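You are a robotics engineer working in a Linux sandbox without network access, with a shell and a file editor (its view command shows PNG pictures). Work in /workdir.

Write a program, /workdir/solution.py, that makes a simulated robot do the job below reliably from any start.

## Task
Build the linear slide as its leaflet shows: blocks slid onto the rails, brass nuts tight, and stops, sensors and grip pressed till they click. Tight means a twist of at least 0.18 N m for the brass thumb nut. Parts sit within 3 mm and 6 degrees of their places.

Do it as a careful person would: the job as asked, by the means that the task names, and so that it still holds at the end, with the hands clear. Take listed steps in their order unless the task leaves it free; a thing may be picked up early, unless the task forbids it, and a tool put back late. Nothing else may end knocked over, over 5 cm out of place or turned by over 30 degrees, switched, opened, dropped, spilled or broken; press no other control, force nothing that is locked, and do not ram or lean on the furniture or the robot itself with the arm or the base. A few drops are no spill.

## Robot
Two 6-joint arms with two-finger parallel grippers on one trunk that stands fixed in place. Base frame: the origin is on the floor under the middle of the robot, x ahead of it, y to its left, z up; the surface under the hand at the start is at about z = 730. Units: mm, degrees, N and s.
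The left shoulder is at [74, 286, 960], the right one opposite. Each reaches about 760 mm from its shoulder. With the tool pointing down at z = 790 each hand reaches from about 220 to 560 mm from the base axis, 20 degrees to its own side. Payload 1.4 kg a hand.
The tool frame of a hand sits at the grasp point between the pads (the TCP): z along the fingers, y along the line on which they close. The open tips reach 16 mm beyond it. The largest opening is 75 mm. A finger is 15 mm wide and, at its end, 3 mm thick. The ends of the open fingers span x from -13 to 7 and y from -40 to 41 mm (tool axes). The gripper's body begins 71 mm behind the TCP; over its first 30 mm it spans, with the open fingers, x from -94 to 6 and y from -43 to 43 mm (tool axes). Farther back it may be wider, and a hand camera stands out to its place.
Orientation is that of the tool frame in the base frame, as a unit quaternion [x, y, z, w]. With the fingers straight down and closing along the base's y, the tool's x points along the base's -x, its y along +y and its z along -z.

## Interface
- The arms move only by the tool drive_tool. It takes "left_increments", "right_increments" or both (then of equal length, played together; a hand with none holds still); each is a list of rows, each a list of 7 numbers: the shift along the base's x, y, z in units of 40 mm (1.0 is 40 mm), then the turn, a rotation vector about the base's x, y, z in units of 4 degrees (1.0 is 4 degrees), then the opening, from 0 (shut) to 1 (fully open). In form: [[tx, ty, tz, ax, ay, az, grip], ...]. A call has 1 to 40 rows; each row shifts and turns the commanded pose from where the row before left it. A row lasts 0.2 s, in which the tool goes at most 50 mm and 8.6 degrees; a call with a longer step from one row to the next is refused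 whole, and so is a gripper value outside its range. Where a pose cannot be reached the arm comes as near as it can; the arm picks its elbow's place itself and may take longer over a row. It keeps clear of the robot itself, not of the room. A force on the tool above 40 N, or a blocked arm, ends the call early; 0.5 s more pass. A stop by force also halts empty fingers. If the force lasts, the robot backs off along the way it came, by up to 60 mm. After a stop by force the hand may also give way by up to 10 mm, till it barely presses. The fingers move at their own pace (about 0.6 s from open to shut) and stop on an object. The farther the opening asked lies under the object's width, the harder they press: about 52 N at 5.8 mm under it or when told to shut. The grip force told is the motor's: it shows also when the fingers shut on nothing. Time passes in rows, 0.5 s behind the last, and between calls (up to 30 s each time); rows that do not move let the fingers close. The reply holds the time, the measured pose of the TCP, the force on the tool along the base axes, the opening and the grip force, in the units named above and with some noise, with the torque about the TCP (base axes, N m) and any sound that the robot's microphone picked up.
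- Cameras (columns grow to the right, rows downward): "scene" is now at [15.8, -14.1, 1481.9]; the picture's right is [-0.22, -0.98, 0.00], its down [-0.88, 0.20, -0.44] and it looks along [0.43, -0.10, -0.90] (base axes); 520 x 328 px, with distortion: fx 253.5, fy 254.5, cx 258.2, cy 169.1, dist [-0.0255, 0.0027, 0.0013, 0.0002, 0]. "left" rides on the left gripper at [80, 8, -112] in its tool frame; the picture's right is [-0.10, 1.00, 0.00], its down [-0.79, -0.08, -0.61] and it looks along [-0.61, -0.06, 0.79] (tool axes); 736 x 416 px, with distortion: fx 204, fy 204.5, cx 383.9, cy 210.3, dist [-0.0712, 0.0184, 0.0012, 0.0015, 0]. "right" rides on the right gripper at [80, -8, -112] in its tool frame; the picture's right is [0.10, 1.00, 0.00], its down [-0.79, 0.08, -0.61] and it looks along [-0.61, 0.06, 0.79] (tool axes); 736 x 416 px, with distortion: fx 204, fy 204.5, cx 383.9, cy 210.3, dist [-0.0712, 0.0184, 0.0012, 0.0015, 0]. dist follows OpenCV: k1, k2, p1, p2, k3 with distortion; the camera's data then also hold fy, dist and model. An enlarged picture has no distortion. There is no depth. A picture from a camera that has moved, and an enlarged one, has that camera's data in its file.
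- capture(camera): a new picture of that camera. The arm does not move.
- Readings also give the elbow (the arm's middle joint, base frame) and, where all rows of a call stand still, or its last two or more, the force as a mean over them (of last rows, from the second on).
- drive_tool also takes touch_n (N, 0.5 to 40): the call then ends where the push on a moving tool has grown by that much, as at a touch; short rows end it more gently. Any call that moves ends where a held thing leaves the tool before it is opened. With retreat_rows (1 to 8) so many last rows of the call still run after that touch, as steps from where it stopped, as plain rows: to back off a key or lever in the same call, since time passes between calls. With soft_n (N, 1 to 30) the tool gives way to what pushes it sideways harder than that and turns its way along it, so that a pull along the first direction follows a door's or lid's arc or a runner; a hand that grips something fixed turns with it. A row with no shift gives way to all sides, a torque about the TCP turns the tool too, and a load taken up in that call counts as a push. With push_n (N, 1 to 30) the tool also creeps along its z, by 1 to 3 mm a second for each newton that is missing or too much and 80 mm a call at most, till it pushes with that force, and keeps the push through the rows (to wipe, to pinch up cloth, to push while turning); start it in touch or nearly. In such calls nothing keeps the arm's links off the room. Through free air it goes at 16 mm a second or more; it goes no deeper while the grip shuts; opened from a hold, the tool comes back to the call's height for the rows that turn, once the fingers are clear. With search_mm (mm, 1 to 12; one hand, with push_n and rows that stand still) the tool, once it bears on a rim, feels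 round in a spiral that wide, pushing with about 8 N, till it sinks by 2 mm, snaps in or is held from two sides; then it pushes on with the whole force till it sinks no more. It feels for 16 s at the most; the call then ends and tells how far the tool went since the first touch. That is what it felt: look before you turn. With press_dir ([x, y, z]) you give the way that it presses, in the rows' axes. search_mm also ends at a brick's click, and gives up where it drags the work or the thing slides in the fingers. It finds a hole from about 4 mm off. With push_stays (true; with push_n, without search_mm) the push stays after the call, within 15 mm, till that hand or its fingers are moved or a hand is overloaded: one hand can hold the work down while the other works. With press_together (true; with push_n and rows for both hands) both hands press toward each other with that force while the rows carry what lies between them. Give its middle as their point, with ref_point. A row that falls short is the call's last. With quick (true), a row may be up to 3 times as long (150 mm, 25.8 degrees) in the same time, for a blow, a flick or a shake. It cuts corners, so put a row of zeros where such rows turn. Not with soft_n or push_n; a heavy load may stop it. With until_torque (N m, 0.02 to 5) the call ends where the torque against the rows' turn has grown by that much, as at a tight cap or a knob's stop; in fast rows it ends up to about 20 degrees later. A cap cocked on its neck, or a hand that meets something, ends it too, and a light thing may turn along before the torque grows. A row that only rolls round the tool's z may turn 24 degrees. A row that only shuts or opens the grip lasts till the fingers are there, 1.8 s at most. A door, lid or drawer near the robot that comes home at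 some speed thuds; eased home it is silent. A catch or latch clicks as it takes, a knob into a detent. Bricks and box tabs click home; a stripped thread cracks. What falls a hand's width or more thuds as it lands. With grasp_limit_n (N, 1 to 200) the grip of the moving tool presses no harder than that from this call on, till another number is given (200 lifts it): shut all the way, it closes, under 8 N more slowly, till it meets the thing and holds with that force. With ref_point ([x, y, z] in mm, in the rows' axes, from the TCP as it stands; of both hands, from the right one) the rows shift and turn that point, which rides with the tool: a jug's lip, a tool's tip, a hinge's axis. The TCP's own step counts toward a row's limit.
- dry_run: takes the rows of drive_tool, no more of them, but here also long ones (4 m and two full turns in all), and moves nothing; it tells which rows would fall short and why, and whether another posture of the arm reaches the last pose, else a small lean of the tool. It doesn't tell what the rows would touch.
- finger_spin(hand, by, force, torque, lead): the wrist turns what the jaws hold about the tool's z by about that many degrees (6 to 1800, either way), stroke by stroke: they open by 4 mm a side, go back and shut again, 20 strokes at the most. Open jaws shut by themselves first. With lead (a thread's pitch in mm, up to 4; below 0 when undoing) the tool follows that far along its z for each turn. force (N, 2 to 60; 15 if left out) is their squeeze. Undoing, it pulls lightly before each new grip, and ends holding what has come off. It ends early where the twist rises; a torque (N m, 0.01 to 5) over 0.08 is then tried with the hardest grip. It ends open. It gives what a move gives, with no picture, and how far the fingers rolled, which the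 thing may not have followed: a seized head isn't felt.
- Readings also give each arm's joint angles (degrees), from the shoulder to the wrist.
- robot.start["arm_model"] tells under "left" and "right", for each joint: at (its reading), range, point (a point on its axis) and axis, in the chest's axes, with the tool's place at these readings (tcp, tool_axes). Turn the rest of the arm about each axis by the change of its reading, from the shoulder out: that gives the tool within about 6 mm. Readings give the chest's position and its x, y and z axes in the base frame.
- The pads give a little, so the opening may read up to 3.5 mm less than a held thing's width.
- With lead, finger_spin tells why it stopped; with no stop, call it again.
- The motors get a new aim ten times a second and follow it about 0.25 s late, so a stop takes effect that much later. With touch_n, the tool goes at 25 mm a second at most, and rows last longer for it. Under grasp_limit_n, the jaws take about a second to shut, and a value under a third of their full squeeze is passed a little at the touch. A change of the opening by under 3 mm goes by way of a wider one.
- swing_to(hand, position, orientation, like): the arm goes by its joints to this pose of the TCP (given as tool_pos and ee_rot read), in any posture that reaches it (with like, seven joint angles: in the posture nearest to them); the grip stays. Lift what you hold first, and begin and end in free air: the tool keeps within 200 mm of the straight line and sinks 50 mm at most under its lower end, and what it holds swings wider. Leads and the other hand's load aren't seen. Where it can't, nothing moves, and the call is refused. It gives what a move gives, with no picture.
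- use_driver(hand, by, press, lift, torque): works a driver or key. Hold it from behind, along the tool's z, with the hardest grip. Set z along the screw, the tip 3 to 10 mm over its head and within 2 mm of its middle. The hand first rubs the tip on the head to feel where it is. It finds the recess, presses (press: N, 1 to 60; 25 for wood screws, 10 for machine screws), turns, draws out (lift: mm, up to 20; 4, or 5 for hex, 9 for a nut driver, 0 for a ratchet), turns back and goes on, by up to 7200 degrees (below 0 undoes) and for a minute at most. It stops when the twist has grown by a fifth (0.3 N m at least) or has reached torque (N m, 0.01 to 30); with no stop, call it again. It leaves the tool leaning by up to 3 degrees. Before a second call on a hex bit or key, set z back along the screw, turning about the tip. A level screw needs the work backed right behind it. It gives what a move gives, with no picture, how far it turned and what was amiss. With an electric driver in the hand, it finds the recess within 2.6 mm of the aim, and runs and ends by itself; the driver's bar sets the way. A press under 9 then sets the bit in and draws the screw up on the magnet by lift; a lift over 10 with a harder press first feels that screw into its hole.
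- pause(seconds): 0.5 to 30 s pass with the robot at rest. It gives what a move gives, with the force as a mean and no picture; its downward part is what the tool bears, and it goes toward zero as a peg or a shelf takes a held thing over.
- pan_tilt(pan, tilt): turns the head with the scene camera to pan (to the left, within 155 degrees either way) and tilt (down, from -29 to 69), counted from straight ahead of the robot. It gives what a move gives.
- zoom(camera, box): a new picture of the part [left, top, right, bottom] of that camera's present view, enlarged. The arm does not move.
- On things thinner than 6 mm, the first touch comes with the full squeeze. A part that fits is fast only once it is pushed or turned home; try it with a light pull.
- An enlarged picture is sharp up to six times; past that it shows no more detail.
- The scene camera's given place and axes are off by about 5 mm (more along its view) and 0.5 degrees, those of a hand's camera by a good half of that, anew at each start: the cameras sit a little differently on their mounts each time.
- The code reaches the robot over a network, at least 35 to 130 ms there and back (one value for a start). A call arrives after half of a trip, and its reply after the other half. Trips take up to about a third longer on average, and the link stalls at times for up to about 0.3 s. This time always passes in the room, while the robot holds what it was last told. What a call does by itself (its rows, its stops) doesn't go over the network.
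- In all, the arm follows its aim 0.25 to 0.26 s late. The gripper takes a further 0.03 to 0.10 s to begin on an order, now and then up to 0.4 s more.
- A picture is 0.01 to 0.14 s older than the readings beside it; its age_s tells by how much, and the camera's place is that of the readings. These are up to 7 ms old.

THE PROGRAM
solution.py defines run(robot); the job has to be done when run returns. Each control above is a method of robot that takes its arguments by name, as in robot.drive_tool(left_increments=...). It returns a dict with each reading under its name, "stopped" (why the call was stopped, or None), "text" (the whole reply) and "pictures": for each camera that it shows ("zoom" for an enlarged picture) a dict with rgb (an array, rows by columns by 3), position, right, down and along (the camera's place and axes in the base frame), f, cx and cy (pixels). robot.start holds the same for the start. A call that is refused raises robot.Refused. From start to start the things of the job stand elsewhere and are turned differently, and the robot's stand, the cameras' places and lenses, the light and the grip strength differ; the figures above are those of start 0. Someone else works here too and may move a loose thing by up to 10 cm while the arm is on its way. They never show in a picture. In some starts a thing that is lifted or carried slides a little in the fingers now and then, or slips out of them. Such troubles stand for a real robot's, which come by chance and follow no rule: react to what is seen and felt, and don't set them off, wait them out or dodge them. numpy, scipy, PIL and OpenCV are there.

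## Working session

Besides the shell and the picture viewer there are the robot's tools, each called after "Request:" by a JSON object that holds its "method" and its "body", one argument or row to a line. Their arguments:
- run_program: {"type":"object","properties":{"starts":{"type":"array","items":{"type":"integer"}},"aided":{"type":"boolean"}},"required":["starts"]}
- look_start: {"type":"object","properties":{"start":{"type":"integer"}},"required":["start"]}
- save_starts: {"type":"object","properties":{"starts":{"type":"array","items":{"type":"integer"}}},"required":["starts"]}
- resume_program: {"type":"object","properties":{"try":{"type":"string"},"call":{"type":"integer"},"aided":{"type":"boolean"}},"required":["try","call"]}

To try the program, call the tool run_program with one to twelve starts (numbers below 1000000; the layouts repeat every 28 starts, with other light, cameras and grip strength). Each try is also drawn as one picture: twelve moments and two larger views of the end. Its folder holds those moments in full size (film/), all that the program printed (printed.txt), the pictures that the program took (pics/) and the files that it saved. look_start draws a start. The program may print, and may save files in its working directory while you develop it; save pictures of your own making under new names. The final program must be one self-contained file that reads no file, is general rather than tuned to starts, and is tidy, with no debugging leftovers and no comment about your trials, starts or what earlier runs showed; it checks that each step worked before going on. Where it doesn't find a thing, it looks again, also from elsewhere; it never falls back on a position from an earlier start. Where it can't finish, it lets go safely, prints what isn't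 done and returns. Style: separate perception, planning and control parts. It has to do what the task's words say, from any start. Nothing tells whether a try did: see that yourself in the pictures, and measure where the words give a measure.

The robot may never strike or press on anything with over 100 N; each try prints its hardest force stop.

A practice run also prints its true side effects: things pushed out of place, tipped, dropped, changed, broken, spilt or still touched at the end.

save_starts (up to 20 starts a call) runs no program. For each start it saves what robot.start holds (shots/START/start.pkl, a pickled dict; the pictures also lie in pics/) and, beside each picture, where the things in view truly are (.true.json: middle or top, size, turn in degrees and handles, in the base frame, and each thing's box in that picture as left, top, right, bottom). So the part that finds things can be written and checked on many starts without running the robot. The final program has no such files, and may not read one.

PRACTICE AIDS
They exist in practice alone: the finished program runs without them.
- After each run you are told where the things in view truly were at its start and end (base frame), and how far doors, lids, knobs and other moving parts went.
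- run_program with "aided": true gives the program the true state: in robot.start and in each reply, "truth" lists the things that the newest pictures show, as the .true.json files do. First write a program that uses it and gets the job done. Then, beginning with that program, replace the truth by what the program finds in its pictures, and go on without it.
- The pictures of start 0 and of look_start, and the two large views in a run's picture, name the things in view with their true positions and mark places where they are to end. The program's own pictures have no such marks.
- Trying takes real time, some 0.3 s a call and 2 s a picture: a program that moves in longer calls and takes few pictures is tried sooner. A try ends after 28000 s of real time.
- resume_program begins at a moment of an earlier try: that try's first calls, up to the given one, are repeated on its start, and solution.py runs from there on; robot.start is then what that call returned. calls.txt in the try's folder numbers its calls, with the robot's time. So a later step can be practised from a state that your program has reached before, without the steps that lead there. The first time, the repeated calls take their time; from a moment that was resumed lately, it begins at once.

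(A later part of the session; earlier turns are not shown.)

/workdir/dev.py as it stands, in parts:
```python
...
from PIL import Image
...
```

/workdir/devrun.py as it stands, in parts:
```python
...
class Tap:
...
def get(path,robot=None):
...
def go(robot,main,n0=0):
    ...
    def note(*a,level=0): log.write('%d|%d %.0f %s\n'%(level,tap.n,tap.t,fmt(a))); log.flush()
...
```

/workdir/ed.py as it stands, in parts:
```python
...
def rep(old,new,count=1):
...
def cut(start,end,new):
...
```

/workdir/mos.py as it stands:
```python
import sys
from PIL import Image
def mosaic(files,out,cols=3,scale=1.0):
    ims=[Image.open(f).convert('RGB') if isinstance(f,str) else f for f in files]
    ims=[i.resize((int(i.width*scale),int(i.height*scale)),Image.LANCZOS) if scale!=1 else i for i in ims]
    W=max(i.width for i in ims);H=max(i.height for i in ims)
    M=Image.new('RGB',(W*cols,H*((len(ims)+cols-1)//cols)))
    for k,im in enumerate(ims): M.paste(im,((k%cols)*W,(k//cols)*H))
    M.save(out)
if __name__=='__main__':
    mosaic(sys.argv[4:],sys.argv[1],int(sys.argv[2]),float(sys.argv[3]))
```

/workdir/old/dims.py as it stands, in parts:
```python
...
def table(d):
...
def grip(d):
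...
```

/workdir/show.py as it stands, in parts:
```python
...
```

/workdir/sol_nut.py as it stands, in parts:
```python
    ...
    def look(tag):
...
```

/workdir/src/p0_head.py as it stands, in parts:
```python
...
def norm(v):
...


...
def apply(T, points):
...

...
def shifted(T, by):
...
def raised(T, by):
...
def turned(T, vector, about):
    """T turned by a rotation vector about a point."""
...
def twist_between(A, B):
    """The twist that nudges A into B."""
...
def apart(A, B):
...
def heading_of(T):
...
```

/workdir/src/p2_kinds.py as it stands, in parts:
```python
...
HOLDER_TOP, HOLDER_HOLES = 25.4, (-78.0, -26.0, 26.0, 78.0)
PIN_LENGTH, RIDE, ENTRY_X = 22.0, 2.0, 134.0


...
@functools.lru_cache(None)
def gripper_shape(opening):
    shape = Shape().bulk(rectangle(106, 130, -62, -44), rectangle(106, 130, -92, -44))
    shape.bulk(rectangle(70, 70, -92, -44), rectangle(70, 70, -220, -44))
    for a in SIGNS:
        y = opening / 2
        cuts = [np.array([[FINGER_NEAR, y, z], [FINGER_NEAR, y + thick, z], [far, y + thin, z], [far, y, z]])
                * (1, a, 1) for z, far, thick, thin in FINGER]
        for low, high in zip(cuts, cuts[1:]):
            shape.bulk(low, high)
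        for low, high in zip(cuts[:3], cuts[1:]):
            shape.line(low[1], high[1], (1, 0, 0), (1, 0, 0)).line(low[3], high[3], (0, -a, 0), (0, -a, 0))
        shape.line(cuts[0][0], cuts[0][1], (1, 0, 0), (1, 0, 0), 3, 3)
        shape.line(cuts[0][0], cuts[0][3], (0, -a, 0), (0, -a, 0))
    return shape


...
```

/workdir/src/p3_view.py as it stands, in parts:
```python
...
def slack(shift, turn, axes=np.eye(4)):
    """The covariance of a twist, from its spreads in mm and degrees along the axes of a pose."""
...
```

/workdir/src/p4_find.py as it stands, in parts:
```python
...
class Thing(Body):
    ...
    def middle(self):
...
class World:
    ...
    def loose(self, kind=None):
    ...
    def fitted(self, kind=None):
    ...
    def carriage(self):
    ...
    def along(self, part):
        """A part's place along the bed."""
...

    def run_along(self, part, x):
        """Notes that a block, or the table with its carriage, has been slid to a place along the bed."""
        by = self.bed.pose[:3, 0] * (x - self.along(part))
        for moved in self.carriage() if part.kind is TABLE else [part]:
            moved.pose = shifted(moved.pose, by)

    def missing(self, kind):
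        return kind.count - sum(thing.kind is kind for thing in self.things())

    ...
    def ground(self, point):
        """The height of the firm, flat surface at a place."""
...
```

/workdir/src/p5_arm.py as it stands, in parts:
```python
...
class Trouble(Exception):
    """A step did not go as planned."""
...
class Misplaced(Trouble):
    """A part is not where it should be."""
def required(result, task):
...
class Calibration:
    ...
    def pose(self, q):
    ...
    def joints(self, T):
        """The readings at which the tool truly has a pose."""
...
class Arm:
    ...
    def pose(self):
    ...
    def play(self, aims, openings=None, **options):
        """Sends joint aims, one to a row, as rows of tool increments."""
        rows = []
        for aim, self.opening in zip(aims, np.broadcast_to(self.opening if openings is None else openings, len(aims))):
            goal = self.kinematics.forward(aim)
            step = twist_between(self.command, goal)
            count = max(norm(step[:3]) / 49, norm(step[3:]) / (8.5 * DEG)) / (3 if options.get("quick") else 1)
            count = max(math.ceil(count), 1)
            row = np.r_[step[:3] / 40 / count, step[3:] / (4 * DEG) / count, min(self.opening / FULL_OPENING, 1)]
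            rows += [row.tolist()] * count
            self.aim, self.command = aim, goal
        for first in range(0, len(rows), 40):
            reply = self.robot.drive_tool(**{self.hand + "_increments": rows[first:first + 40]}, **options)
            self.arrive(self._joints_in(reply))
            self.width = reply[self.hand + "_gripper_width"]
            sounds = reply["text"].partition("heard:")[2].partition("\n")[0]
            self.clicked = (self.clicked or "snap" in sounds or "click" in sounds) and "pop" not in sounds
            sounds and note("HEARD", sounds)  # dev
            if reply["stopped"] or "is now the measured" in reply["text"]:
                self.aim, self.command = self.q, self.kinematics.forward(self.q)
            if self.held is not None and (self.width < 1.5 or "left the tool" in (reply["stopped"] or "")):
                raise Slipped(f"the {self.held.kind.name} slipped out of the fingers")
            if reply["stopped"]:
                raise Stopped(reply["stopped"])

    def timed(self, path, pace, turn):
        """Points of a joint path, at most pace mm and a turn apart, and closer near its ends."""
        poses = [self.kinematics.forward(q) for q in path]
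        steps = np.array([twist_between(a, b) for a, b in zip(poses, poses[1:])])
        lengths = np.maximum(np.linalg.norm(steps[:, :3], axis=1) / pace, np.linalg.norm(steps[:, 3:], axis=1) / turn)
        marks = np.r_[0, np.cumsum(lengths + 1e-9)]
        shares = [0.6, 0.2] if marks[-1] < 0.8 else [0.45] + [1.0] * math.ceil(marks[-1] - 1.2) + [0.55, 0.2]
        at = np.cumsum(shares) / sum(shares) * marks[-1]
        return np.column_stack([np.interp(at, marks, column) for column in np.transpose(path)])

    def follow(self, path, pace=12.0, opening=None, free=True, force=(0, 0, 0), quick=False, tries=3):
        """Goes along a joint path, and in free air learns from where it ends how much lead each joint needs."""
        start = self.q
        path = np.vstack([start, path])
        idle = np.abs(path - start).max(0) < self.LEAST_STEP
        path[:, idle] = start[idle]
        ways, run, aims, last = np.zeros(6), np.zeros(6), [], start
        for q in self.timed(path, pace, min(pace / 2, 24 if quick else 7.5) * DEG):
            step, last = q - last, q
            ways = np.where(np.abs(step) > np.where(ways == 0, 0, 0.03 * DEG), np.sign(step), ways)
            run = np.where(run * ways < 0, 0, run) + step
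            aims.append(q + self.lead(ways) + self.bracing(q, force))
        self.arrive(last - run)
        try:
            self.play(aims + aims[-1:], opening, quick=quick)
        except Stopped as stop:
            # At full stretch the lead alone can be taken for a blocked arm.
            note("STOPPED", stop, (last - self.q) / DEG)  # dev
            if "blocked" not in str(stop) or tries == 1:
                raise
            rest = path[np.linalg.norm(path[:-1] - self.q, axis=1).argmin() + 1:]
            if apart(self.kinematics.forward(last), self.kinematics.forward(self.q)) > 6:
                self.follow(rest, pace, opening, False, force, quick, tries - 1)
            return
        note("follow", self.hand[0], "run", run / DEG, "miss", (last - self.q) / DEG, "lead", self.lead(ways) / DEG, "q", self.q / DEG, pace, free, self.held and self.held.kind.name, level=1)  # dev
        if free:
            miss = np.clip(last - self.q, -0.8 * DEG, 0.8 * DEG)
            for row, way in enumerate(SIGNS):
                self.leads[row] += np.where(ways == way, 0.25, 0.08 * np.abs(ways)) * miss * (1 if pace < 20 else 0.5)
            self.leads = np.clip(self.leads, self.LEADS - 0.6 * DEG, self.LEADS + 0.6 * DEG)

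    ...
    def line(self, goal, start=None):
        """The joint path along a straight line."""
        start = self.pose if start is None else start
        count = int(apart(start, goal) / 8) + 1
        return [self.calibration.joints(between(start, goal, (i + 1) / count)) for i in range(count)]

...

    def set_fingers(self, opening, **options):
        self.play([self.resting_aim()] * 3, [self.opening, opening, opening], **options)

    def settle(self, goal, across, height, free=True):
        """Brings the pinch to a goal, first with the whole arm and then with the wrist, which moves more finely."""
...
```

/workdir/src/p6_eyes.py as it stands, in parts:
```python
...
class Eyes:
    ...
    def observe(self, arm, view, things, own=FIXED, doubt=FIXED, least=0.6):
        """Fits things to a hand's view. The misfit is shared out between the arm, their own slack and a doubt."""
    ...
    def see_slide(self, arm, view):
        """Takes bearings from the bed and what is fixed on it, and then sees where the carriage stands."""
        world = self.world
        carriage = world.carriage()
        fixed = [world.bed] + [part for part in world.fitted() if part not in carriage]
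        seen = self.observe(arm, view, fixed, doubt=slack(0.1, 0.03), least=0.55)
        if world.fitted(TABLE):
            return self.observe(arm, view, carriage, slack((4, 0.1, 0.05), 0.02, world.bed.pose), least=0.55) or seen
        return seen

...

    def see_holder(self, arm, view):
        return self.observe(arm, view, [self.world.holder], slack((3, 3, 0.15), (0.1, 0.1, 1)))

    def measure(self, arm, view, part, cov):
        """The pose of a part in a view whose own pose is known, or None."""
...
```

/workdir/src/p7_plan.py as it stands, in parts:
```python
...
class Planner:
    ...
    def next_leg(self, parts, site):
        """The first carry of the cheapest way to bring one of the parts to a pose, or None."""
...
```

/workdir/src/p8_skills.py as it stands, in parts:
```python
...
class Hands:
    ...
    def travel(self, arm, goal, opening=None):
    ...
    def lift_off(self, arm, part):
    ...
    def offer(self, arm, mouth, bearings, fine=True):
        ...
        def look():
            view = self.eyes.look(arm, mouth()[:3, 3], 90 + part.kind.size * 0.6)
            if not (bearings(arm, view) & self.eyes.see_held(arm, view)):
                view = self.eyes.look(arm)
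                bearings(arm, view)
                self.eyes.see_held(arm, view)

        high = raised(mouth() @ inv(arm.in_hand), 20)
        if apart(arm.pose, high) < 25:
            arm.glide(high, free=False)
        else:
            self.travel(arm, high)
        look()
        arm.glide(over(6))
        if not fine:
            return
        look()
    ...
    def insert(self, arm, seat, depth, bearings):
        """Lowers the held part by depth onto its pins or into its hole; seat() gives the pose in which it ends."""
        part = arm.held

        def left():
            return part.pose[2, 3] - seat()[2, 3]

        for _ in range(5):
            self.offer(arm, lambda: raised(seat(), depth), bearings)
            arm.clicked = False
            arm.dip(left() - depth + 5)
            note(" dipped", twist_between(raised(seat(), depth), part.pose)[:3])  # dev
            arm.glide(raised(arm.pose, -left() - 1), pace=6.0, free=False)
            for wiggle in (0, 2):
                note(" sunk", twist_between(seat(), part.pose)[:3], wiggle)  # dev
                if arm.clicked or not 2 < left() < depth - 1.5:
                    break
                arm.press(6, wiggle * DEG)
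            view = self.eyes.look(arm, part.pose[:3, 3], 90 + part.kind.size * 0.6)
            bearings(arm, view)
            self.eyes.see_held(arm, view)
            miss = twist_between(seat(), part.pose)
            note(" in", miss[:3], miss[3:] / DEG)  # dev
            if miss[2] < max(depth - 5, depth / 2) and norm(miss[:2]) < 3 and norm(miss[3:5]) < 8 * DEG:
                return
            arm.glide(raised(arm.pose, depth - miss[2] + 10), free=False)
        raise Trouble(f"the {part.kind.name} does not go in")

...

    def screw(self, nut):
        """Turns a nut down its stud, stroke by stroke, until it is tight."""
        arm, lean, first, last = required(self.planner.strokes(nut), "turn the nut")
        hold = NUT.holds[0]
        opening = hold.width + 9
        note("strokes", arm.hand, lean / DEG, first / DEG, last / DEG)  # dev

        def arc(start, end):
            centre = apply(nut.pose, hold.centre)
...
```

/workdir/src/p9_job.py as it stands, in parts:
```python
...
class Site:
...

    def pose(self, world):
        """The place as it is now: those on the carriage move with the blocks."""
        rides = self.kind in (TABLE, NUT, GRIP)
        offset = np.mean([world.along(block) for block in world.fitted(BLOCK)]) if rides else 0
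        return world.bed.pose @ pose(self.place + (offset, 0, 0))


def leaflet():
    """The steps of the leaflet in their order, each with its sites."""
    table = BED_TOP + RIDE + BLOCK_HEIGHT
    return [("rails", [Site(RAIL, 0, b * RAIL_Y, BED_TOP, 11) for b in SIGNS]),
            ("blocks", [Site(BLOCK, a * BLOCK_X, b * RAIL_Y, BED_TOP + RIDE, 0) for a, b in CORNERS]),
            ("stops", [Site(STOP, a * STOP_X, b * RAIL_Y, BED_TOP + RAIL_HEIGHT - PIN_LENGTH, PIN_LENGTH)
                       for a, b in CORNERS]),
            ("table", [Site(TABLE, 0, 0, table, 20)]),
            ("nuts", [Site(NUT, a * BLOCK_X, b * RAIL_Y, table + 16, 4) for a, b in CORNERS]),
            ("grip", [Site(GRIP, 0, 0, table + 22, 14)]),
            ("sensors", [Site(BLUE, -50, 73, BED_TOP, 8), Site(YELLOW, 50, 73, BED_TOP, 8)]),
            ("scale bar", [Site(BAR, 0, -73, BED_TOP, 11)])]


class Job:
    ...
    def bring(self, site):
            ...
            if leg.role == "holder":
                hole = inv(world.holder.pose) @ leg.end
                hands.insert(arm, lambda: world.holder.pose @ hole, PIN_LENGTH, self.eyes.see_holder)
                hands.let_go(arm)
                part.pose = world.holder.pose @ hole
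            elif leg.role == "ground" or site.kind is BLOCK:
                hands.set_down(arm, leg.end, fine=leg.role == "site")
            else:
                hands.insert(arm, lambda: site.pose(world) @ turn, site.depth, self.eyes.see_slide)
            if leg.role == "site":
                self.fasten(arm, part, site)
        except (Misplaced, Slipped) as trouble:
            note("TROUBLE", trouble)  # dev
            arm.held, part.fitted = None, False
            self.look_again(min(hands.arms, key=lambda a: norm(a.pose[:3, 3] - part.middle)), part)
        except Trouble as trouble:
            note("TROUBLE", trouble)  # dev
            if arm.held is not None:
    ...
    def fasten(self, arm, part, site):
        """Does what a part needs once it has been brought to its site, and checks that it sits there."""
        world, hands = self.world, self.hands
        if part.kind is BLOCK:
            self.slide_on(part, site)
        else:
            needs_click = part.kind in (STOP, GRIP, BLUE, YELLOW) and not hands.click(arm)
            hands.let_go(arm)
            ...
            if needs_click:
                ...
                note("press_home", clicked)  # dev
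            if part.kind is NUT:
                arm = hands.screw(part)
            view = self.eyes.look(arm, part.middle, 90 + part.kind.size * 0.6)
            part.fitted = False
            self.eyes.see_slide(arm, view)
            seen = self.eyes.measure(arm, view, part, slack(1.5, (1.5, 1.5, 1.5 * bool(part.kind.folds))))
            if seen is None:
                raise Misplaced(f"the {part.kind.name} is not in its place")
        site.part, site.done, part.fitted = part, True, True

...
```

View /workdir/tmp/m.png

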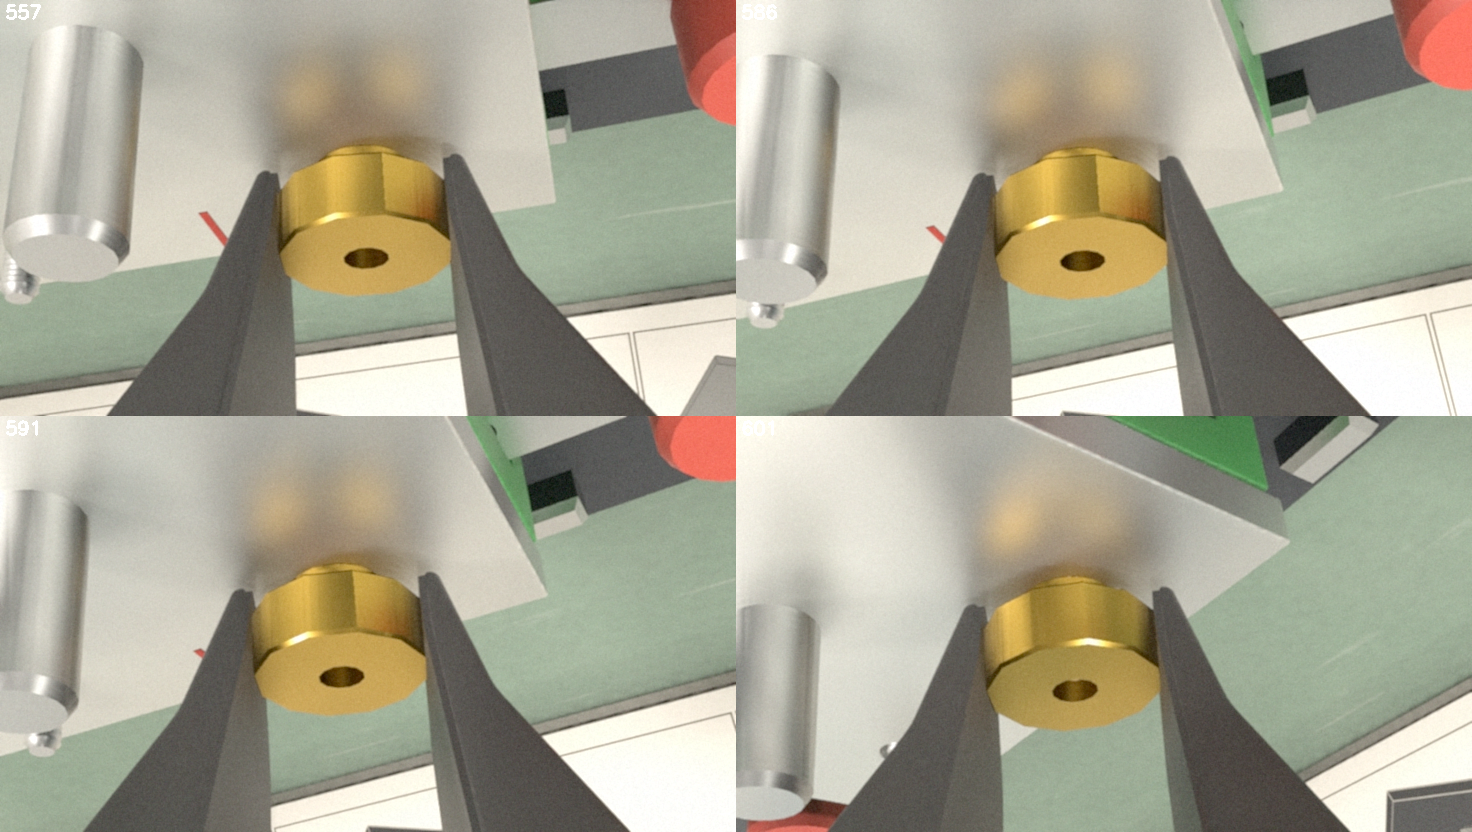

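```bash
cd /workdir && export OMP_NUM_THREADS=1 && python - <<'E'
from ed import *
# no quick rows
rep('''            count = max(norm(step[:3]) / 49, norm(step[3:]) / (8.5 * DEG)) / (3 if options.get("quick") else 1)
            count = max(math.ceil(count), 1)
''','''            count = math.ceil(max(norm(step[:3]) / 49, norm(step[3:]) / (8.5 * DEG), 1))
''')
rep('def timed(self, path, pace, turn):','def timed(self, path, pace):')
rep('at most pace mm and a turn apart, and closer near its ends','at most pace mm apart and closer near its ends')
rep('''        lengths = np.maximum(np.linalg.norm(steps[:, :3], axis=1) / pace, np.linalg.norm(steps[:, 3:], axis=1) / turn)''','''        lengths = np.maximum(np.linalg.norm(steps[:, :3], axis=1) / pace,
                             np.linalg.norm(steps[:, 3:], axis=1) / (min(pace / 2, 8) * DEG))''')
rep('quick=False, tries=3','tries=3')
rep('self.timed(path, pace, min(pace / 2, 24 if quick else 7.5) * DEG)','self.timed(path, pace)')
rep('opening, quick=quick)','opening)')
rep('force, quick, tries - 1','force, tries - 1')
rep('''        count = int(apart(start, goal) / 8) + 1
''','''        count = int(max(apart(start, goal) / 8, norm(twist_between(start, goal)[3:]) / (5 * DEG))) + 1
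''')
rep('''    def set_fingers(''','''    def twist(self):
        """The clockwise twist in N m that the hand gives about the upright, from the lag of its roll less friction."""
        lag = self.q[5] + self.LEADS[0, 5] - self.aim[5]
        return lag * self.STIFFNESS[5] / 1000 * -self.pose[2, 2]

    def set_fingers(''')
# world
cut('''    def run_along(self, part, x):''','''    def missing(''','''    def with_rider(self, part):
        """A block with its nut, or the table with its grip."""
        riders = self.fitted(NUT if part.kind is BLOCK else GRIP)
        return [part] + [rider for rider in riders if norm((rider.middle - part.middle)[:2]) < 10]

    def run_along(self, part, x):
        """Notes that a block, or the table with its carriage, has been slid to a place along the bed."""
        by = self.bed.pose[:3, 0] * (x - self.along(part))
        for moved in self.carriage() if part.kind is TABLE else self.with_rider(part):
            moved.pose = shifted(moved.pose, by)

''')
cut('''        if world.fitted(TABLE):
            return self.observe(arm, view, carriage''','''    def see_holder(''','''        for table in world.fitted(TABLE):
            before, play = table.pose, slack((3, 0.3, 0.02), (0.01, 0.01, 1), world.bed.pose)
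            seen |= self.observe(arm, view, world.with_rider(table), play, least=0.55)
            for block in world.fitted(BLOCK):
                world.run_along(block, apply(inv(world.bed.pose) @ table.pose @ inv(before), block.middle)[0])
        return seen

    def see_runners(self, arm, view):
        """As see_slide, and also sees where each block stands whose stud is bare."""
        world, seen = self.world, self.see_slide(arm, view)
        bed, play = world.bed.pose, 0.8 if world.fitted(TABLE) else 3
        for block in world.fitted(BLOCK):
            bare = seen and len(world.with_rider(block)) == 1
            at = self.measure(arm, view, block, slack((play, 0.3, 0.05), 0.1, bed)) if bare else None
            if at is not None:
                x, y, _ = apply(inv(bed), at[:3, 3])
                y = math.copysign(np.clip(abs(y), RAIL_Y - 0.6, RAIL_Y + 0.6), y)
                block.pose = bed @ pose((x, y, BED_TOP + RIDE))
        return seen

''')
# skills
rep('''        if apart(arm.pose, high) < 25:''','''        if apart(arm.pose, high) < 25 and norm(twist_between(arm.pose, high)[3:]) < 20 * DEG:''')
rep('''            for wiggle in (0, 2):
''','''            if part.kind is NUT:
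                self.turn(arm, part, arm.pose, 0, required(self.planner.stroke(part, arm), "start the nut")[2], 3)
            for wiggle in (0, 2):
''')
cut('''    def screw(self, nut):''',None,'''    def turn(self, arm, nut, tool, start, end, force=0.0):
        """Swings the tool round a nut between two clockwise angles from a pose, while it presses down."""
        arc = [turned(tool, -UP * angle, nut.middle) for angle in np.linspace(start, end, 25)[1:]]
        arm.follow([arm.calibration.joints(T) for T in arc], 18, free=False, force=-UP * force)

    def screw(self, nut):
        """Runs a nut down its stud with a light grip, and then tightens it with a firm one."""
        arm, tool, sweep = required(self.planner.stroke(nut), "turn the nut")
        grasp, opening = inv(nut.pose) @ tool, NUT.holds[0].width + 11
        note("strokes", arm.hand, -math.asin(tool[2, 0]) / DEG, heading_of(tool) / DEG, sweep / DEG)  # dev

        def to_go():
            view = self.eyes.look(arm, nut.middle, 110)
            self.eyes.see_slide(arm, view)
            seen = self.eyes.measure(arm, view, nut, slack((0.4, 0.4, 1.5), (0.3, 0.3, 0)))
            if seen is None:
                raise Misplaced("the nut is not on its stud")
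            nut.pose = pose(seen[:3, 3], nut.pose[:3, :3])
            note(" gap %.2f" % (nut.pose[2, 3] - self.world.ground(nut.middle)))  # dev
            return (nut.pose[2, 3] - self.world.ground(nut.middle)) / PITCH * 2 * math.pi

        def stroke(steps, squeeze):
            arm.settle(nut.pose @ grasp, *((1.2, 1.8) if squeeze > 20 else (2.5, 2.5)))
            arm.set_fingers(0, grasp_limit_n=squeeze)
            for start, end in zip(steps, steps[1:]):
                self.turn(arm, nut, nut.pose @ grasp, start, end, 0.5)
                twist = arm.twist() if arm.width > 22 else 0
                note(" turned %.0f twist %.2f" % (end / DEG, twist), arm.width, apply(arm.pose, PINCH) - nut.pose[:3, 3])  # dev
                if twist > TIGHT:
                    break
            arm.set_fingers(opening, grasp_limit_n=200)
            if twist <= TIGHT or squeeze <= 20:
                self.turn(arm, nut, nut.pose @ grasp, end, 0)
            return twist

        self.travel(arm, raised(tool, 22), opening)
        for _ in range(25):
            angle = to_go()
            for _ in range(int(np.clip(angle / sweep - 1, 1, 5))):
                if angle > 10 * DEG:
                    stroke((0, min(sweep, angle)), 15)
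                    nut.pose = raised(nut.pose, -PITCH * min(sweep, angle) / (2 * math.pi))
            if angle < 1.5 * sweep:
                break
        for _ in range(5):
            if to_go() < 1.5 * math.pi and stroke(np.arange(0, sweep, 7 * DEG), 200) > TIGHT:
                self.lift_off(arm, nut)
                return arm
        self.lift_off(arm, nut)
        raise Trouble("the nut does not come tight")
''')
rep('''PIN_LENGTH, RIDE, ENTRY_X = 22.0, 2.0, 134.0
''','''PIN_LENGTH, RIDE, ENTRY_X, PITCH = 22.0, 2.0, 134.0, 1.0
TIGHT = 0.3  # N m: the 0.18 that is asked for, and a margin for the wrist's friction
''')
cut('''    def pose(self, world):''','''def leaflet():''','''    def pose(self, world):
        """The place as it is now: those on the carriage move with what they sit on."""
        at = world.bed.pose @ pose(self.place)
        under = world.fitted({TABLE: BLOCK, NUT: BLOCK, GRIP: TABLE}.get(self.kind, BED))
        if self.kind is NUT:
            under = [min(under, key=lambda block: apart(block.pose, at))]
        if under:
            at[:2, 3] = np.mean([part.middle[:2] for part in under], 0)
        return at


''')
rep('table + 16, 4)','table + 13.6, 6.4)')
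rep('''site.pose(world) @ turn, site.depth, self.eyes.see_slide)''','''site.pose(world) @ turn, site.depth, bearings)''')
rep('''            else:
                hands.insert(arm, lambda: site''','''            else:
                bearings = self.eyes.see_runners if site.kind in (TABLE, NUT) else self.eyes.see_slide
                hands.insert(arm, lambda: site''')
rep('''            if seen is None:
                raise Misplaced(f"the {part.kind.name} is not in its place")''','''            seen is None or note(" seated", twist_between(part.pose, seen)[:3])  # dev
            if seen is None:
                raise Misplaced(f"the {part.kind.name} is not in its place")''')
E
cat > sol_dev.py <<'E'
import sys; sys.path.insert(0,'/workdir')
import dev,devrun,os
def again(p,r):
    job=devrun.get(p,r)
    for (_,a),(_,b) in zip(job.steps,dev.leaflet()):
        for s,t in zip(a,b): s.place,s.depth=t.place,t.depth
    (getattr(job,'run',None) or job.build)()
def run(robot):
    f='/workdir/tmp/resume.txt'
    if robot.start['time']>0 and os.path.exists(f):
        p=open(f).read().strip(); devrun.go(robot,lambda r:again(p,r),int(p[-8:-4]))
    else: devrun.go(robot,dev.run)
E
cp sol_dev.py solution.py; echo /workdir/runs/015_start2/v/state0395.pkl > tmp/resume.txt
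python - <<'E'
from dev import *
import devrun
job=devrun.get('/workdir/runs/015_start2/v/state0395.pkl'); w=job.world
for s in leaflet()[4][1]+leaflet()[5][1]+leaflet()[6][1]+leaflet()[7][1]:
    t=time.time(); leg=job.hands.planner.next_leg(w.loose(s.kind),s.pose(w)); T=leg.end@leg.grasp
    print(s.kind.name,leg.arm.hand,leg.role,leg.cost,heading_of(T)/DEG,-math.asin(T[2,0])/DEG)
    leg.part.pose=s.pose(w); leg.part.fitted=True
    if s.kind is NUT:
        a,T,sw=job.hands.planner.stroke(leg.part); print('   ',a.hand,heading_of(T)/DEG,-math.asin(T[2,0])/DEG,sw/DEG,time.time()-t)
E
```

```text
nut left site 0.5889487665526117 59.56680135723533 10.000000000000002
    left 60.00000000000001 10.0 195.0 0.3593902587890625
nut right site 3.237517867840814 89.56680135723533 30.000000000000004
    left 29.99999999999999 35.0 119.99999999999999 0.25614190101623535
nut right site 0.6123242408595373 119.56680135723533 10.000000000000002
    right 120.00000000000001 10.0 180.0 0.2623121738433838
nut right site 1.8903200775485096 89.56680135723533 20.0
    right 90.0 25.0 119.99999999999999 0.1930544376373291
grip left site 0.5632175550952327 -45.43319864276468 20.0
blue sensor left site 2.61959057664349 -0.43319864276469383 20.0
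yellow sensor right site 5.114565599435727 89.56680135723532 50.0
scale bar left site 2.639407155607047 -90.43319864276468 10.000000000000002
```

Request:
{"method": "resume_program", "body": {
  "try": "015_start2",
  "call": 395
}}

```text
start 2: the program ran to its end; ended at 1964 s after 687 calls; force stops 0; side effects: none; picture: runs/018_start2/film.png
truly, at the start (base frame, mm): slide bed middle [455.0, -22.0, 742.0], turned -90.0 degrees; slide rail middle [299.0, 40.0, 737.0], turned -86.0 degrees; slide rail middle [254.0, 23.0, 737.0], turned -94.0 degrees; runner block middle [582.0, -175.0, 751.0], turned 94.0 degrees; runner block middle [534.0, -275.0, 751.0], turned -10.0 degrees; runner block middle [651.0, -352.0, 751.0], turned 141.0 degrees; runner block middle [446.0, -349.0, 751.0], turned -95.0 degrees; slide table middle [477.0, 258.0, 748.0], turned -175.0 degrees; white scale bar middle [346.0, 261.0, 737.0], turned -88.0 degrees; brass thumb nut middle [233.0, -147.0, 737.0], turned -141.0 degrees; red end stop middle [606.0, -112.0, 749.0], turned -149.0 degrees; brass thumb nut middle [433.0, -288.0, 737.0], turned -101.0 degrees; red end stop middle [305.0, -167.0, 749.0], turned 138.0 degrees; brass thumb nut middle [316.0, -353.0, 737.0], turned -174.0 degrees; red end stop middle [283.0, -230.0, 749.0], turned -145.0 degrees; brass thumb nut middle [525.0, -378.0, 737.0], turned -163.0 degrees
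truly, at the end (base frame, mm): slide bed middle [455.0, -22.0, 742.0], turned -90.0 degrees; slide rail middle [419.0, -22.0, 751.0], turned -90.0 degrees; slide rail middle [491.0, -22.0, 751.0], turned -90.0 degrees; runner block middle [420.0, -51.0, 767.0], turned 90.0 degrees; runner block middle [492.0, -48.0, 767.0], turned 90.0 degrees; runner block middle [419.0, 7.0, 767.0], turned -91.0 degrees; runner block middle [491.0, 10.0, 767.0], turned 89.0 degrees; slide table middle [455.0, -21.0, 786.0], turned 93.0 degrees; white scale bar middle [383.0, -22.0, 751.0], turned -90.0 degrees; brass thumb nut middle [491.0, 10.0, 783.0], turned -88.0 degrees; red end stop middle [419.0, -108.0, 755.0], turned -105.0 degrees; brass thumb nut middle [492.0, -48.0, 783.0], turned -136.0 degrees; red end stop middle [491.0, 64.0, 755.0], turned 167.0 degrees; brass thumb nut middle [419.0, 7.0, 783.0], turned 168.0 degrees; red end stop middle [491.0, -108.0, 755.0], turned -131.0 degrees; brass thumb nut middle [420.0, -51.0, 783.0], turned 156.0 degrees
calls 1082 sim 1964 real 1458
```

```bash
cd /workdir; ./L 018_start2 0 2000 'SITE|LEG|TROUB|STOP|HEARD|strokes|gap|seated|press|  in |^[0-9]+ [0-9]+ +(in|sunk|dipped) |twist 0.[2-9]' | cut -c1-150; tail -3 runs/018_start2/log.txt | cut -c1-200
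```

```text
395 0 SITE nut [-28.2 36. 51.6]
395 0 LEG nut(237,-149,737|0,0|0.86) left site cost 2.8 hold [0. 0. 11.5] y head -75 15 lean 25 25 [496.55 2.43 781.6]
419 590 dipped [0.16 0.96 -2.]
421 595 sunk [-0.69 -0.48 -0.7] 0
422 595 in [0.07 -2.34 -0.8] [0.6 0.6 -104.9]
424 598 strokes left 35.00 30.00 120.00
426 604 gap 5.65
453 672 gap 3.82
478 738 gap 2.00
497 789 gap 0.67
503 802 gap 0.46
508 814 gap 0.12
531 849 gap -0.18
539 861 turned 35 twist 0.20 24.30 [-0.8 0.6 10.1]
540 862 turned 42 twist 0.27 24.50 [-1.1 0.5 9.9]
541 864 turned 49 twist 0.32 24.50 [-1.1 0.7 9.7]
544 867 seated [0.87 -0.76 -0.4]
544 867 SITE nut [28.2 36. 51.6]
544 867 LEG nut(436,-292,737|0,0|0.89) right site cost 1.9 hold [0. 0. 11.5] y head 0 90 lean 20 20 [496.07 -52.68 781.6]
561 893 dipped [0.35 0.37 -0.1]
563 899 sunk [3.69 2.31 5.6] 0
564 899 in [3.22 1.76 5.4] [0.6 1.3 -119.9]
575 915 dipped [-0.43 -0.31 -0.6]
577 921 sunk [2.1 -0.22 -0.49] 0
578 921 in [1.84 -0.48 -0.8] [0.6 0. -119.7]
580 924 strokes right 25.00 90.00 120.00
582 929 gap 6.24
609 999 gap 4.40
635 1066 gap 2.63
657 1128 gap 0.88
662 1140 gap 0.48
667 1152 gap 0.08
693 1191 gap -0.28
696 1196 turned 7 twist 0.30 24.30 [1.0 0.1 12.5]
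699 1199 seated [-0.13 0.24 -0.1]
699 1199 SITE nut [-28.2 -36. 51.6]
699 1199 LEG nut(319,-356,737|0,0|0.88) right site cost 1.0 hold [0. 0. 11.5] y head -15 120 lean 10 10 [424.57 3.05 781.6]
719 1228 dipped [-0.47 -0.14 -0.9]
721 1235 sunk [0.03 -0.72 -0.7] 0
722 1235 in [0.8 -1.44 -1.65] [0.9 -0.4 -164.7]
724 1239 strokes left 10.00 60.00 195.00
727 1248 gap 5.26
753 1336 gap 3.24
774 1407 gap 0.83
781 1426 gap 0.17
787 1437 gap -0.20
810 1470 turned 140 twist 0.33 24.70 [-0.0 -0.2 10.4]
813 1474 seated [0.15 -0.16 -0.6]
813 1474 SITE nut [28.2 -36. 51.6]
813 1474 LEG nut(528,-383,737|0,0|0.91) right site cost 0.6 hold [0. 0. 11.5] y head -15 120 lean 10 10 [424.53 -52.68 781.6]
837 1510 dipped [-0.35 -0.18 -0.9]
839 1518 sunk [-0.28 -0.86 -0.7] 0
840 1518 in [0.54 -1.48 -1.2] [0.8 0.2 -179.5]
842 1521 strokes right 10.00 120.00 180.00
844 1527 gap 6.39
872 1614 gap 3.65
899 1699 gap 1.02
905 1716 gap 0.31
911 1730 gap -0.16
922 1746 turned 63 twist 0.24 24.10 [1.7 1.2 11.9]
923 1747 turned 70 twist 0.31 24.10 [1.7 1.1 11.6]
926 1750 seated [0.56 0.45 -0.8]
926 1750 SITE grip [0. 0. 60.]
926 1750 LEG grip(413,346,743|0,0|0.97) left site cost 0.6 hold [0. 0. 13.] y head 15 -45 lean 20 20 [460.21 -25.13 790.]
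943 1777 dipped [-0.84 0.91 -0.8]
944 1779 sunk [-0.67 0.72 12.7] 0
945 1779 in [-0.18 0.11 12.7] [0.2 0.6 -0.2]
952 1788 dipped [0.42 -0.23 1.7]
953 1790 sunk [0.95 -0.61 2.1] 0
954 1791 HEARD snap
955 1792 sunk [1.05 -0.96 1.3] 2
956 1792 in [1.11 -1.56 0.9] [0.0 0.6 -0.1]
959 1796 seated [0.81 -1.2 0.77]
959 1796 SITE blue sensor [-50. 73. 14.]
959 1796 LEG blue s(588,189,742|75,0|0.97) left site cost 2.3 hold [0. 0. 16.] x head -15 -0 lean 25 25 [533.71 23.45 744.]
983 1828 dipped [-0.18 0.17 -1.6]
984 1830 sunk [-0.42 0.3 1.08] 0
985 1830 in [0.76 0.22 1.0] [0.5 1.1 -0.0]
986 1832 HEARD snap
987 1833 pressed 10 True [535.94 23.38 761.6]
990 1836 seated [0.45 -0.09 0.1]
990 1836 SITE yellow sensor [50. 73. 14.]
990 1836 LEG yellow(269,323,742|88,0|0.96) right site cost 5.2 hold [0. 0. 16.] y head 88 90 lean 50 50 [532.95 -76.54 744.]
1014 1877 dipped [-0.22 0.26 0.2]
1015 1879 sunk [0.27 1.48 8.1] 0
1016 1879 in [-0.46 0.97 8.2] [0.2 0.3 0.1]
1025 1890 dipped [1.44 0.48 0.6]
1026 1892 sunk [1.91 1.6 8.33] 0
1027 1892 in [1.2 1.23 8.19] [0.2 -0.4 -0.]
1040 1908 dipped [-0.13 0.26 0.2]
1041 1909 sunk [0.75 1.25 8.2] 0
1042 1909 in [-0.11 1.02 8.1] [0.3 0.1 -0.]
1051 1920 dipped [0.05 0.11 -0.0]
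1052 1922 sunk [0.43 0.14 1.5] 0
1053 1922 in [-0.14 -0.82 1.5] [0.1 -0.4 -0.1]
1054 1924 HEARD snap
1055 1925 pressed 10 True [534.97 -78.51 760.7]
1058 1928 seated [0.29 0.14 0.5]
1058 1928 SITE scale bar [0. -73. 14.]
1058 1928 LEG scale (353,257,736|-88,0|0.92) left site cost 1.8 hold [22. 0. 11.] y head -88 -90 lean 10 10 [387.34 -25.44 744.]
1077 1959 dipped [-0.1 0.5 -1.8]
1078 1961 sunk [0.28 0.33 1.7] 0
1079 1961 in [0.55 0.2 1.41] [1.0 0.5 -0.0]
1082 1964 seated [0.39 0.29 0.6]
0|1082 1964   see table 2 0.74 237 [-0.53  3.44  0.  ] [-0.02 -0.    0.09] chi 4
0|1082 1964   measure scale bar 1.00 165 [0.42 0.26 0.67] [ 0.26  0.24 -0.11]
0|1082 1964  seated [0.39 0.29 0.67]
```

View /workdir/runs/018_start2/film.png

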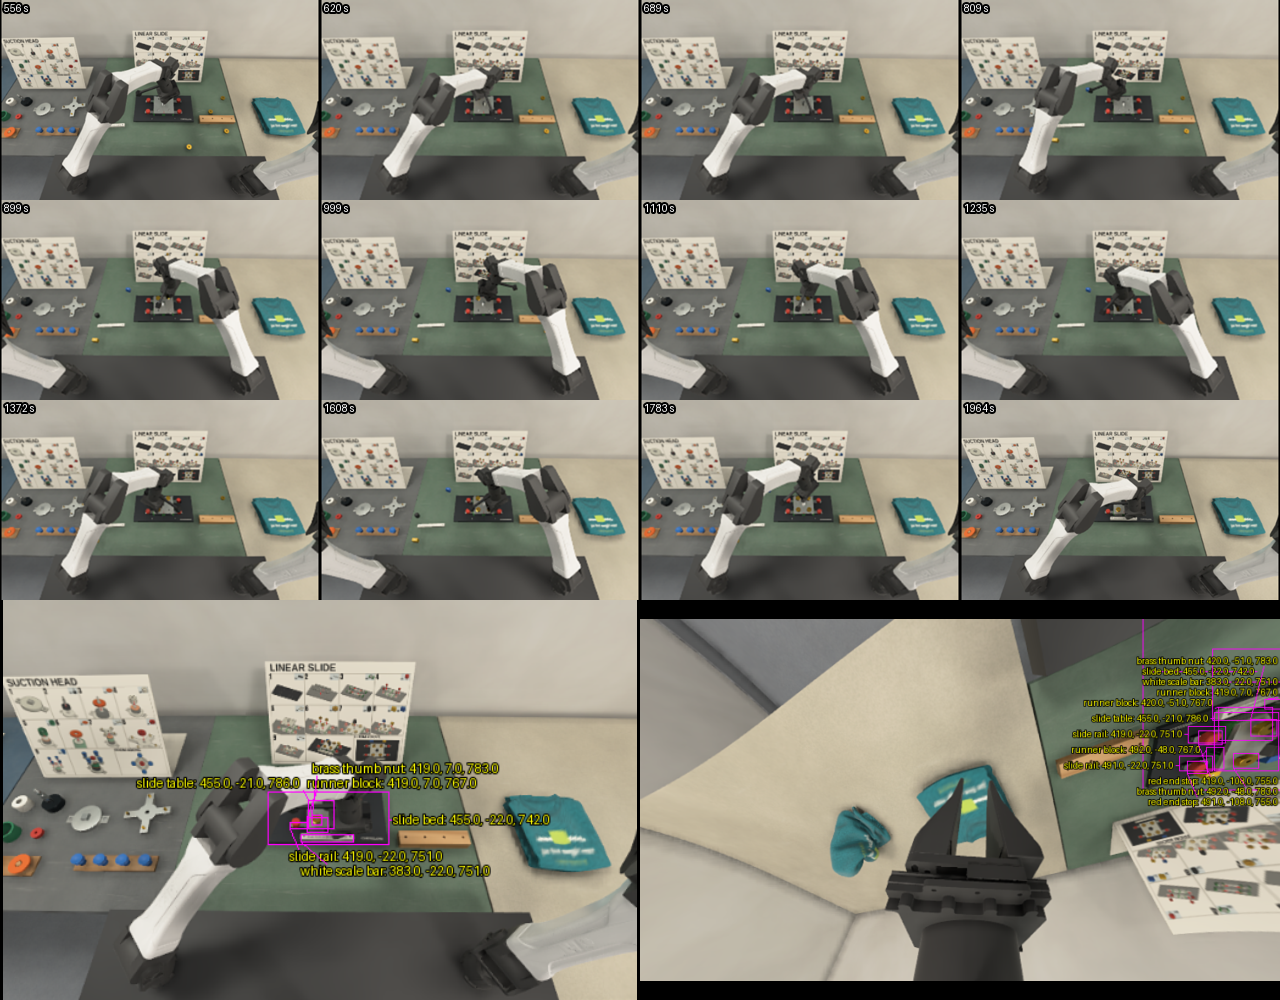

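```bash
cd /workdir && export OMP_NUM_THREADS=1; ls runs/018_start2/film; ./L 018_start2 926 1060 'offer|held|see' | cut -c1-120 | awk 'NR<=200' | grep -v 'see bed' | head -90; python show.py 018_start2 945 959 1016 1053
```

```text
00_556s.png
01_620s.png
02_689s.png
03_809s.png
04_899s.png
05_999s.png
06_1110s.png
07_1235s.png
08_1372s.png
09_1608s.png
10_1783s.png
11_1964s.png
926 1750 see table 1 0.96 238 [0.03 0.1 -0.0] [0. 0.0 -0.1] chi 0
929 1758 see grip 1 0.95 116 [0.44 2.7 -0.5] [0.0 0.0 0.0] chi 1
932 1761 see grip 1 0.96 115 [1. 0.41 -0.3] [0.0 -0.0 0.] chi 0
936 1766 see grip 1 0.98 116 [-0.14 -0.0 0.1] [0.0 -0.0 -0.] chi 0
940 1773 see table 1 0.97 230 [0.02 0.3 0.1] [-0.0 0.0 0.] chi 0
940 1773 held grip 0.97 53 [-0.31 -0.1 0.1] [-0.0 -0.5 0.0]
942 1775 see table 1 0.97 208 [-0.11 0.0 -0.1] [-0.0 0.0 0.0] chi 0
942 1775 held grip 0.96 49 [-0.02 -0.0 0.0] [0.1 -0.1 -0.0]
942 1775 offer [-1.87 1.46 -8.6] [0.3 0.2 0.1] across 0.23
945 1779 see table 1 0.99 170 [-0.04 0.0 -0.1] [-0.0 0.0 -0.0] chi 1
945 1779 held grip 0.97 50 [-0.05 -0.0 0.0] [0.0 0.0 -0.0]
948 1783 see table 1 0.97 224 [0.05 -0.0 0.0] [-0.0 0.0 0.0] chi 0
948 1783 held grip 0.96 52 [-0.03 0. 0.0] [0.0 -0.1 -0.0]
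950 1784 see table 1 0.97 212 [0.01 0.0 -0.0] [-0.0 0. -0.0] chi 0
950 1784 held grip 0.97 52 [0.02 -0. -0.0] [0.0 0.1 -0.0]
950 1784 offer [-2.78 1.95 -10.1] [0.2 0.0 0.0] across 0.42
951 1786 offer [-1.08 0.77 -4.1] [-0.1 -0.6 0.1] across 0.07
956 1792 see table 1 1.00 160 [-0.02 0.0 0.0] [-0.0 -0. -0.0] chi 0
956 1792 held grip 0.96 50 [0.03 -0.0 -0.0] [-0.0 -0.1 0.0]
959 1796 see table 1 1.00 179 [-0.01 -0.0 -0.0] [-0.0 0. 0.0] chi 0
961 1799 see blue sensor 1 1.00 190 [-1.38 -0.9 0.0] [0.0 -0.0 -0.6] chi 0
964 1802 see blue sensor 1 0.99 185 [1.34 1.9 0.4] [0.0 -0.1 0.2] chi 1
968 1807 see blue sensor 1 0.99 184 [-0.54 0.5 -0.2] [-0. -0.0 0.1] chi 0
977 1820 see table 2 0.80 145 [-0.04 -0.0 -0.2] [0.0 -0.0 0.1] chi 1
977 1820 held blue sensor 0.98 106 [-0.01 -0.0 -1.0] [0.0 -1.2 -0.0]
979 1822 see table 2 0.91 129 [-0.03 0.2 -0.2] [0.0 0.0 -0.2] chi 2
979 1822 held blue sensor 0.99 84 [-0.05 -0.0 0.3] [0.0 0.6 0.1]
979 1822 offer [0.43 0.49 -4.9] [-0.2 -0.9 0.2] across 2.14
980 1824 offer [-1.33 1.47 -6.2] [-0.1 -0.5 0.1] across 0.75
981 1825 offer [-2.57 2.32 -6.7] [0.1 -0.3 0.1] across 1.03
982 1826 offer [-2.47 1.45 -6.6] [-0.1 -0.3 0.1] across 0.32
985 1830 see table 2 0.92 127 [-0.07 0.2 -0.1] [0.0 0. -0.0] chi 0
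985 1830 held blue sensor 1.00 78 [-0.08 -0.0 0.0] [0.0 0.0 -0.0]
990 1836 see table 2 0.86 134 [0.26 -0.1 -0.2] [0.0 -0.0 0.0] chi 1
993 1848 see yellow sensor 1 0.99 134 [-0.95 0.6 2.6] [0.2 0. -0.5] chi 5
997 1852 see yellow sensor 1 0.94 121 [-1.17 -0.0 0.8] [0.0 0.0 0.1] chi 1
1003 1859 see yellow sensor 1 0.97 69 [1.06 -1.2 1.1] [0.0 0. -0.3] chi 2
1008 1870 see table 2 0.84 134 [0.44 -2.2 -0.2] [-0.0 -0.0 0.1] chi 4
1008 1870 held yellow sensor 1.00 43 [-0.12 -0.2 0.2] [-0.0 0.3 -0.2]
1010 1872 see table 2 0.90 113 [0.42 0.6 -0.3] [-0.0 -0.0 -0.2] chi 5
1010 1872 held yellow sensor 1.00 41 [0.01 -0.0 0.0] [-0.0 0.2 -0.0]
1010 1872 offer [-3.78 0.04 -10.] [0.2 0.6 0.0] across 1.05
1011 1873 offer [-2.32 0.51 -4.2] [0.4 0.1 0.0] across 1.14
1012 1874 offer [-2.78 0.25 -4.5] [0.3 0.2 0.0] across 1.22
1013 1876 offer [-2.06 -0.7 -5.22] [-0.0 0.0 -0.] across 0.16
1016 1879 see table 2 0.87 103 [-0.03 0.3 -0.2] [-0.0 -0.0 0.0] chi 1
1016 1879 held yellow sensor 0.99 41 [0.01 0.0 0.0] [0.0 0.1 0.0]
1019 1882 see table 2 0.88 127 [0.14 -0.8 -0.2] [-0.0 -0.0 0.4] chi 2
1019 1882 held yellow sensor 1.00 41 [-0.07 -0.0 0.0] [0.0 0.0 0.0]
1021 1884 see table 2 0.91 112 [0.21 0.1 -0.3] [-0.0 -0.0 -0.3] chi 3
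1021 1884 held yellow sensor 1.00 40 [0.08 -0. 0.0] [0.0 0.3 -0.0]
1021 1884 offer [1.23 -0.6 -8.55] [0. -0.3 -0.0] across 4.60
1022 1886 offer [-4.56 -1.67 -9.3] [-0.2 1.0 -0.] across 1.20
1023 1887 offer [-4.84 -1.75 -8.7] [-0.2 1.0 0.0] across 1.68
1024 1888 offer [-3.83 -1.11 -8.5] [-0.1 0.7 0.0] across 0.54
1027 1892 see table 2 0.88 102 [-0.11 -0.0 -0.1] [-0.0 -0.0 0.0] chi 0
1027 1892 held yellow sensor 1.00 41 [-0.02 0.0 0.0] [0.0 0.0 0.0]
1030 1895 see table 2 0.84 120 [0.03 -0.4 -0.1] [-0.0 -0.0 0.3] chi 1
1030 1895 held yellow sensor 1.00 40 [-0.03 -0.0 0.0] [-0.0 0.1 0.1]
1032 1897 see table 2 0.90 113 [0.13 -0.2 -0.3] [-0.0 -0.0 -0.0] chi 3
1032 1897 held yellow sensor 1.00 40 [-0. -0. 0.03] [0.0 0.0 0.0]
1032 1897 offer [0.65 -0.88 -8.3] [-0.1 -0.4 -0.1] across 3.95
1033 1898 offer [-6.49 -2.67 -9.7] [-0.5 1.2 -0.0] across 3.21
1034 1900 offer [-6.42 -2.88 -9.4] [-0.5 1.1 -0.0] across 3.40
1035 1901 offer [-2.91 -2.14 -0.8] [-0.4 0.3 -0.0] across 3.30
1036 1902 offer [-3.18 -2.2 -1.4] [-0.46 0.5 -0.0] across 3.33
1037 1903 offer [-4.2 -2.29 -3.29] [-0.4 0.7 -0.0] across 3.49
1038 1905 offer [-3.33 -2.04 -2.8] [-0.4 0.6 -0.0] across 2.81
1039 1906 offer [-0.32 -0.29 -1.6] [-0.0 -0.1 0.0] across 0.38
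1042 1909 see table 2 0.83 102 [-0.07 0.7 -0.0] [-0.0 -0.0 -0.0] chi 0
1042 1909 held yellow sensor 0.99 41 [-0.02 0.0 0.0] [0.0 0.0 -0.0]
1045 1913 see table 2 0.85 120 [-0.01 -0.4 -0.1] [-0.0 -0.0 0.3] chi 0
1045 1913 held yellow sensor 1.00 40 [-0.01 -0.0 -0.0] [0.0 0.0 -0.0]
1047 1914 see table 2 0.91 113 [0.08 -0.1 -0.2] [-0.0 -0.0 -0.2] chi 2
1047 1914 held yellow sensor 1.00 41 [0.05 0.0 -0.0] [0.0 0.1 -0.0]
1047 1914 offer [-2.37 -1.38 -10.6] [-0.2 0.4 -0.1] across 1.79
1048 1916 offer [-1.77 -1.46 -4.6] [-0.1 0.0 -0.0] across 0.99
1049 1917 offer [-1.18 -1.15 -4.2] [-0.1 -0.0 -0.0] across 0.88
1050 1918 offer [-1.37 -0.25 -3.5] [0.2 0.0 0.0] across 0.12
1053 1922 see table 2 0.75 84 [-0.04 -0.1 0.0] [0.0 0.0 0.0] chi 0
1053 1922 held yellow sensor 1.00 41 [-0.28 0.0 0.2] [0.0 -0.3 0.0]
1058 1928 see table 2 0.82 132 [0.09 -0.0 -0.2] [-0.0 -0.0 0.1] chi 2
```

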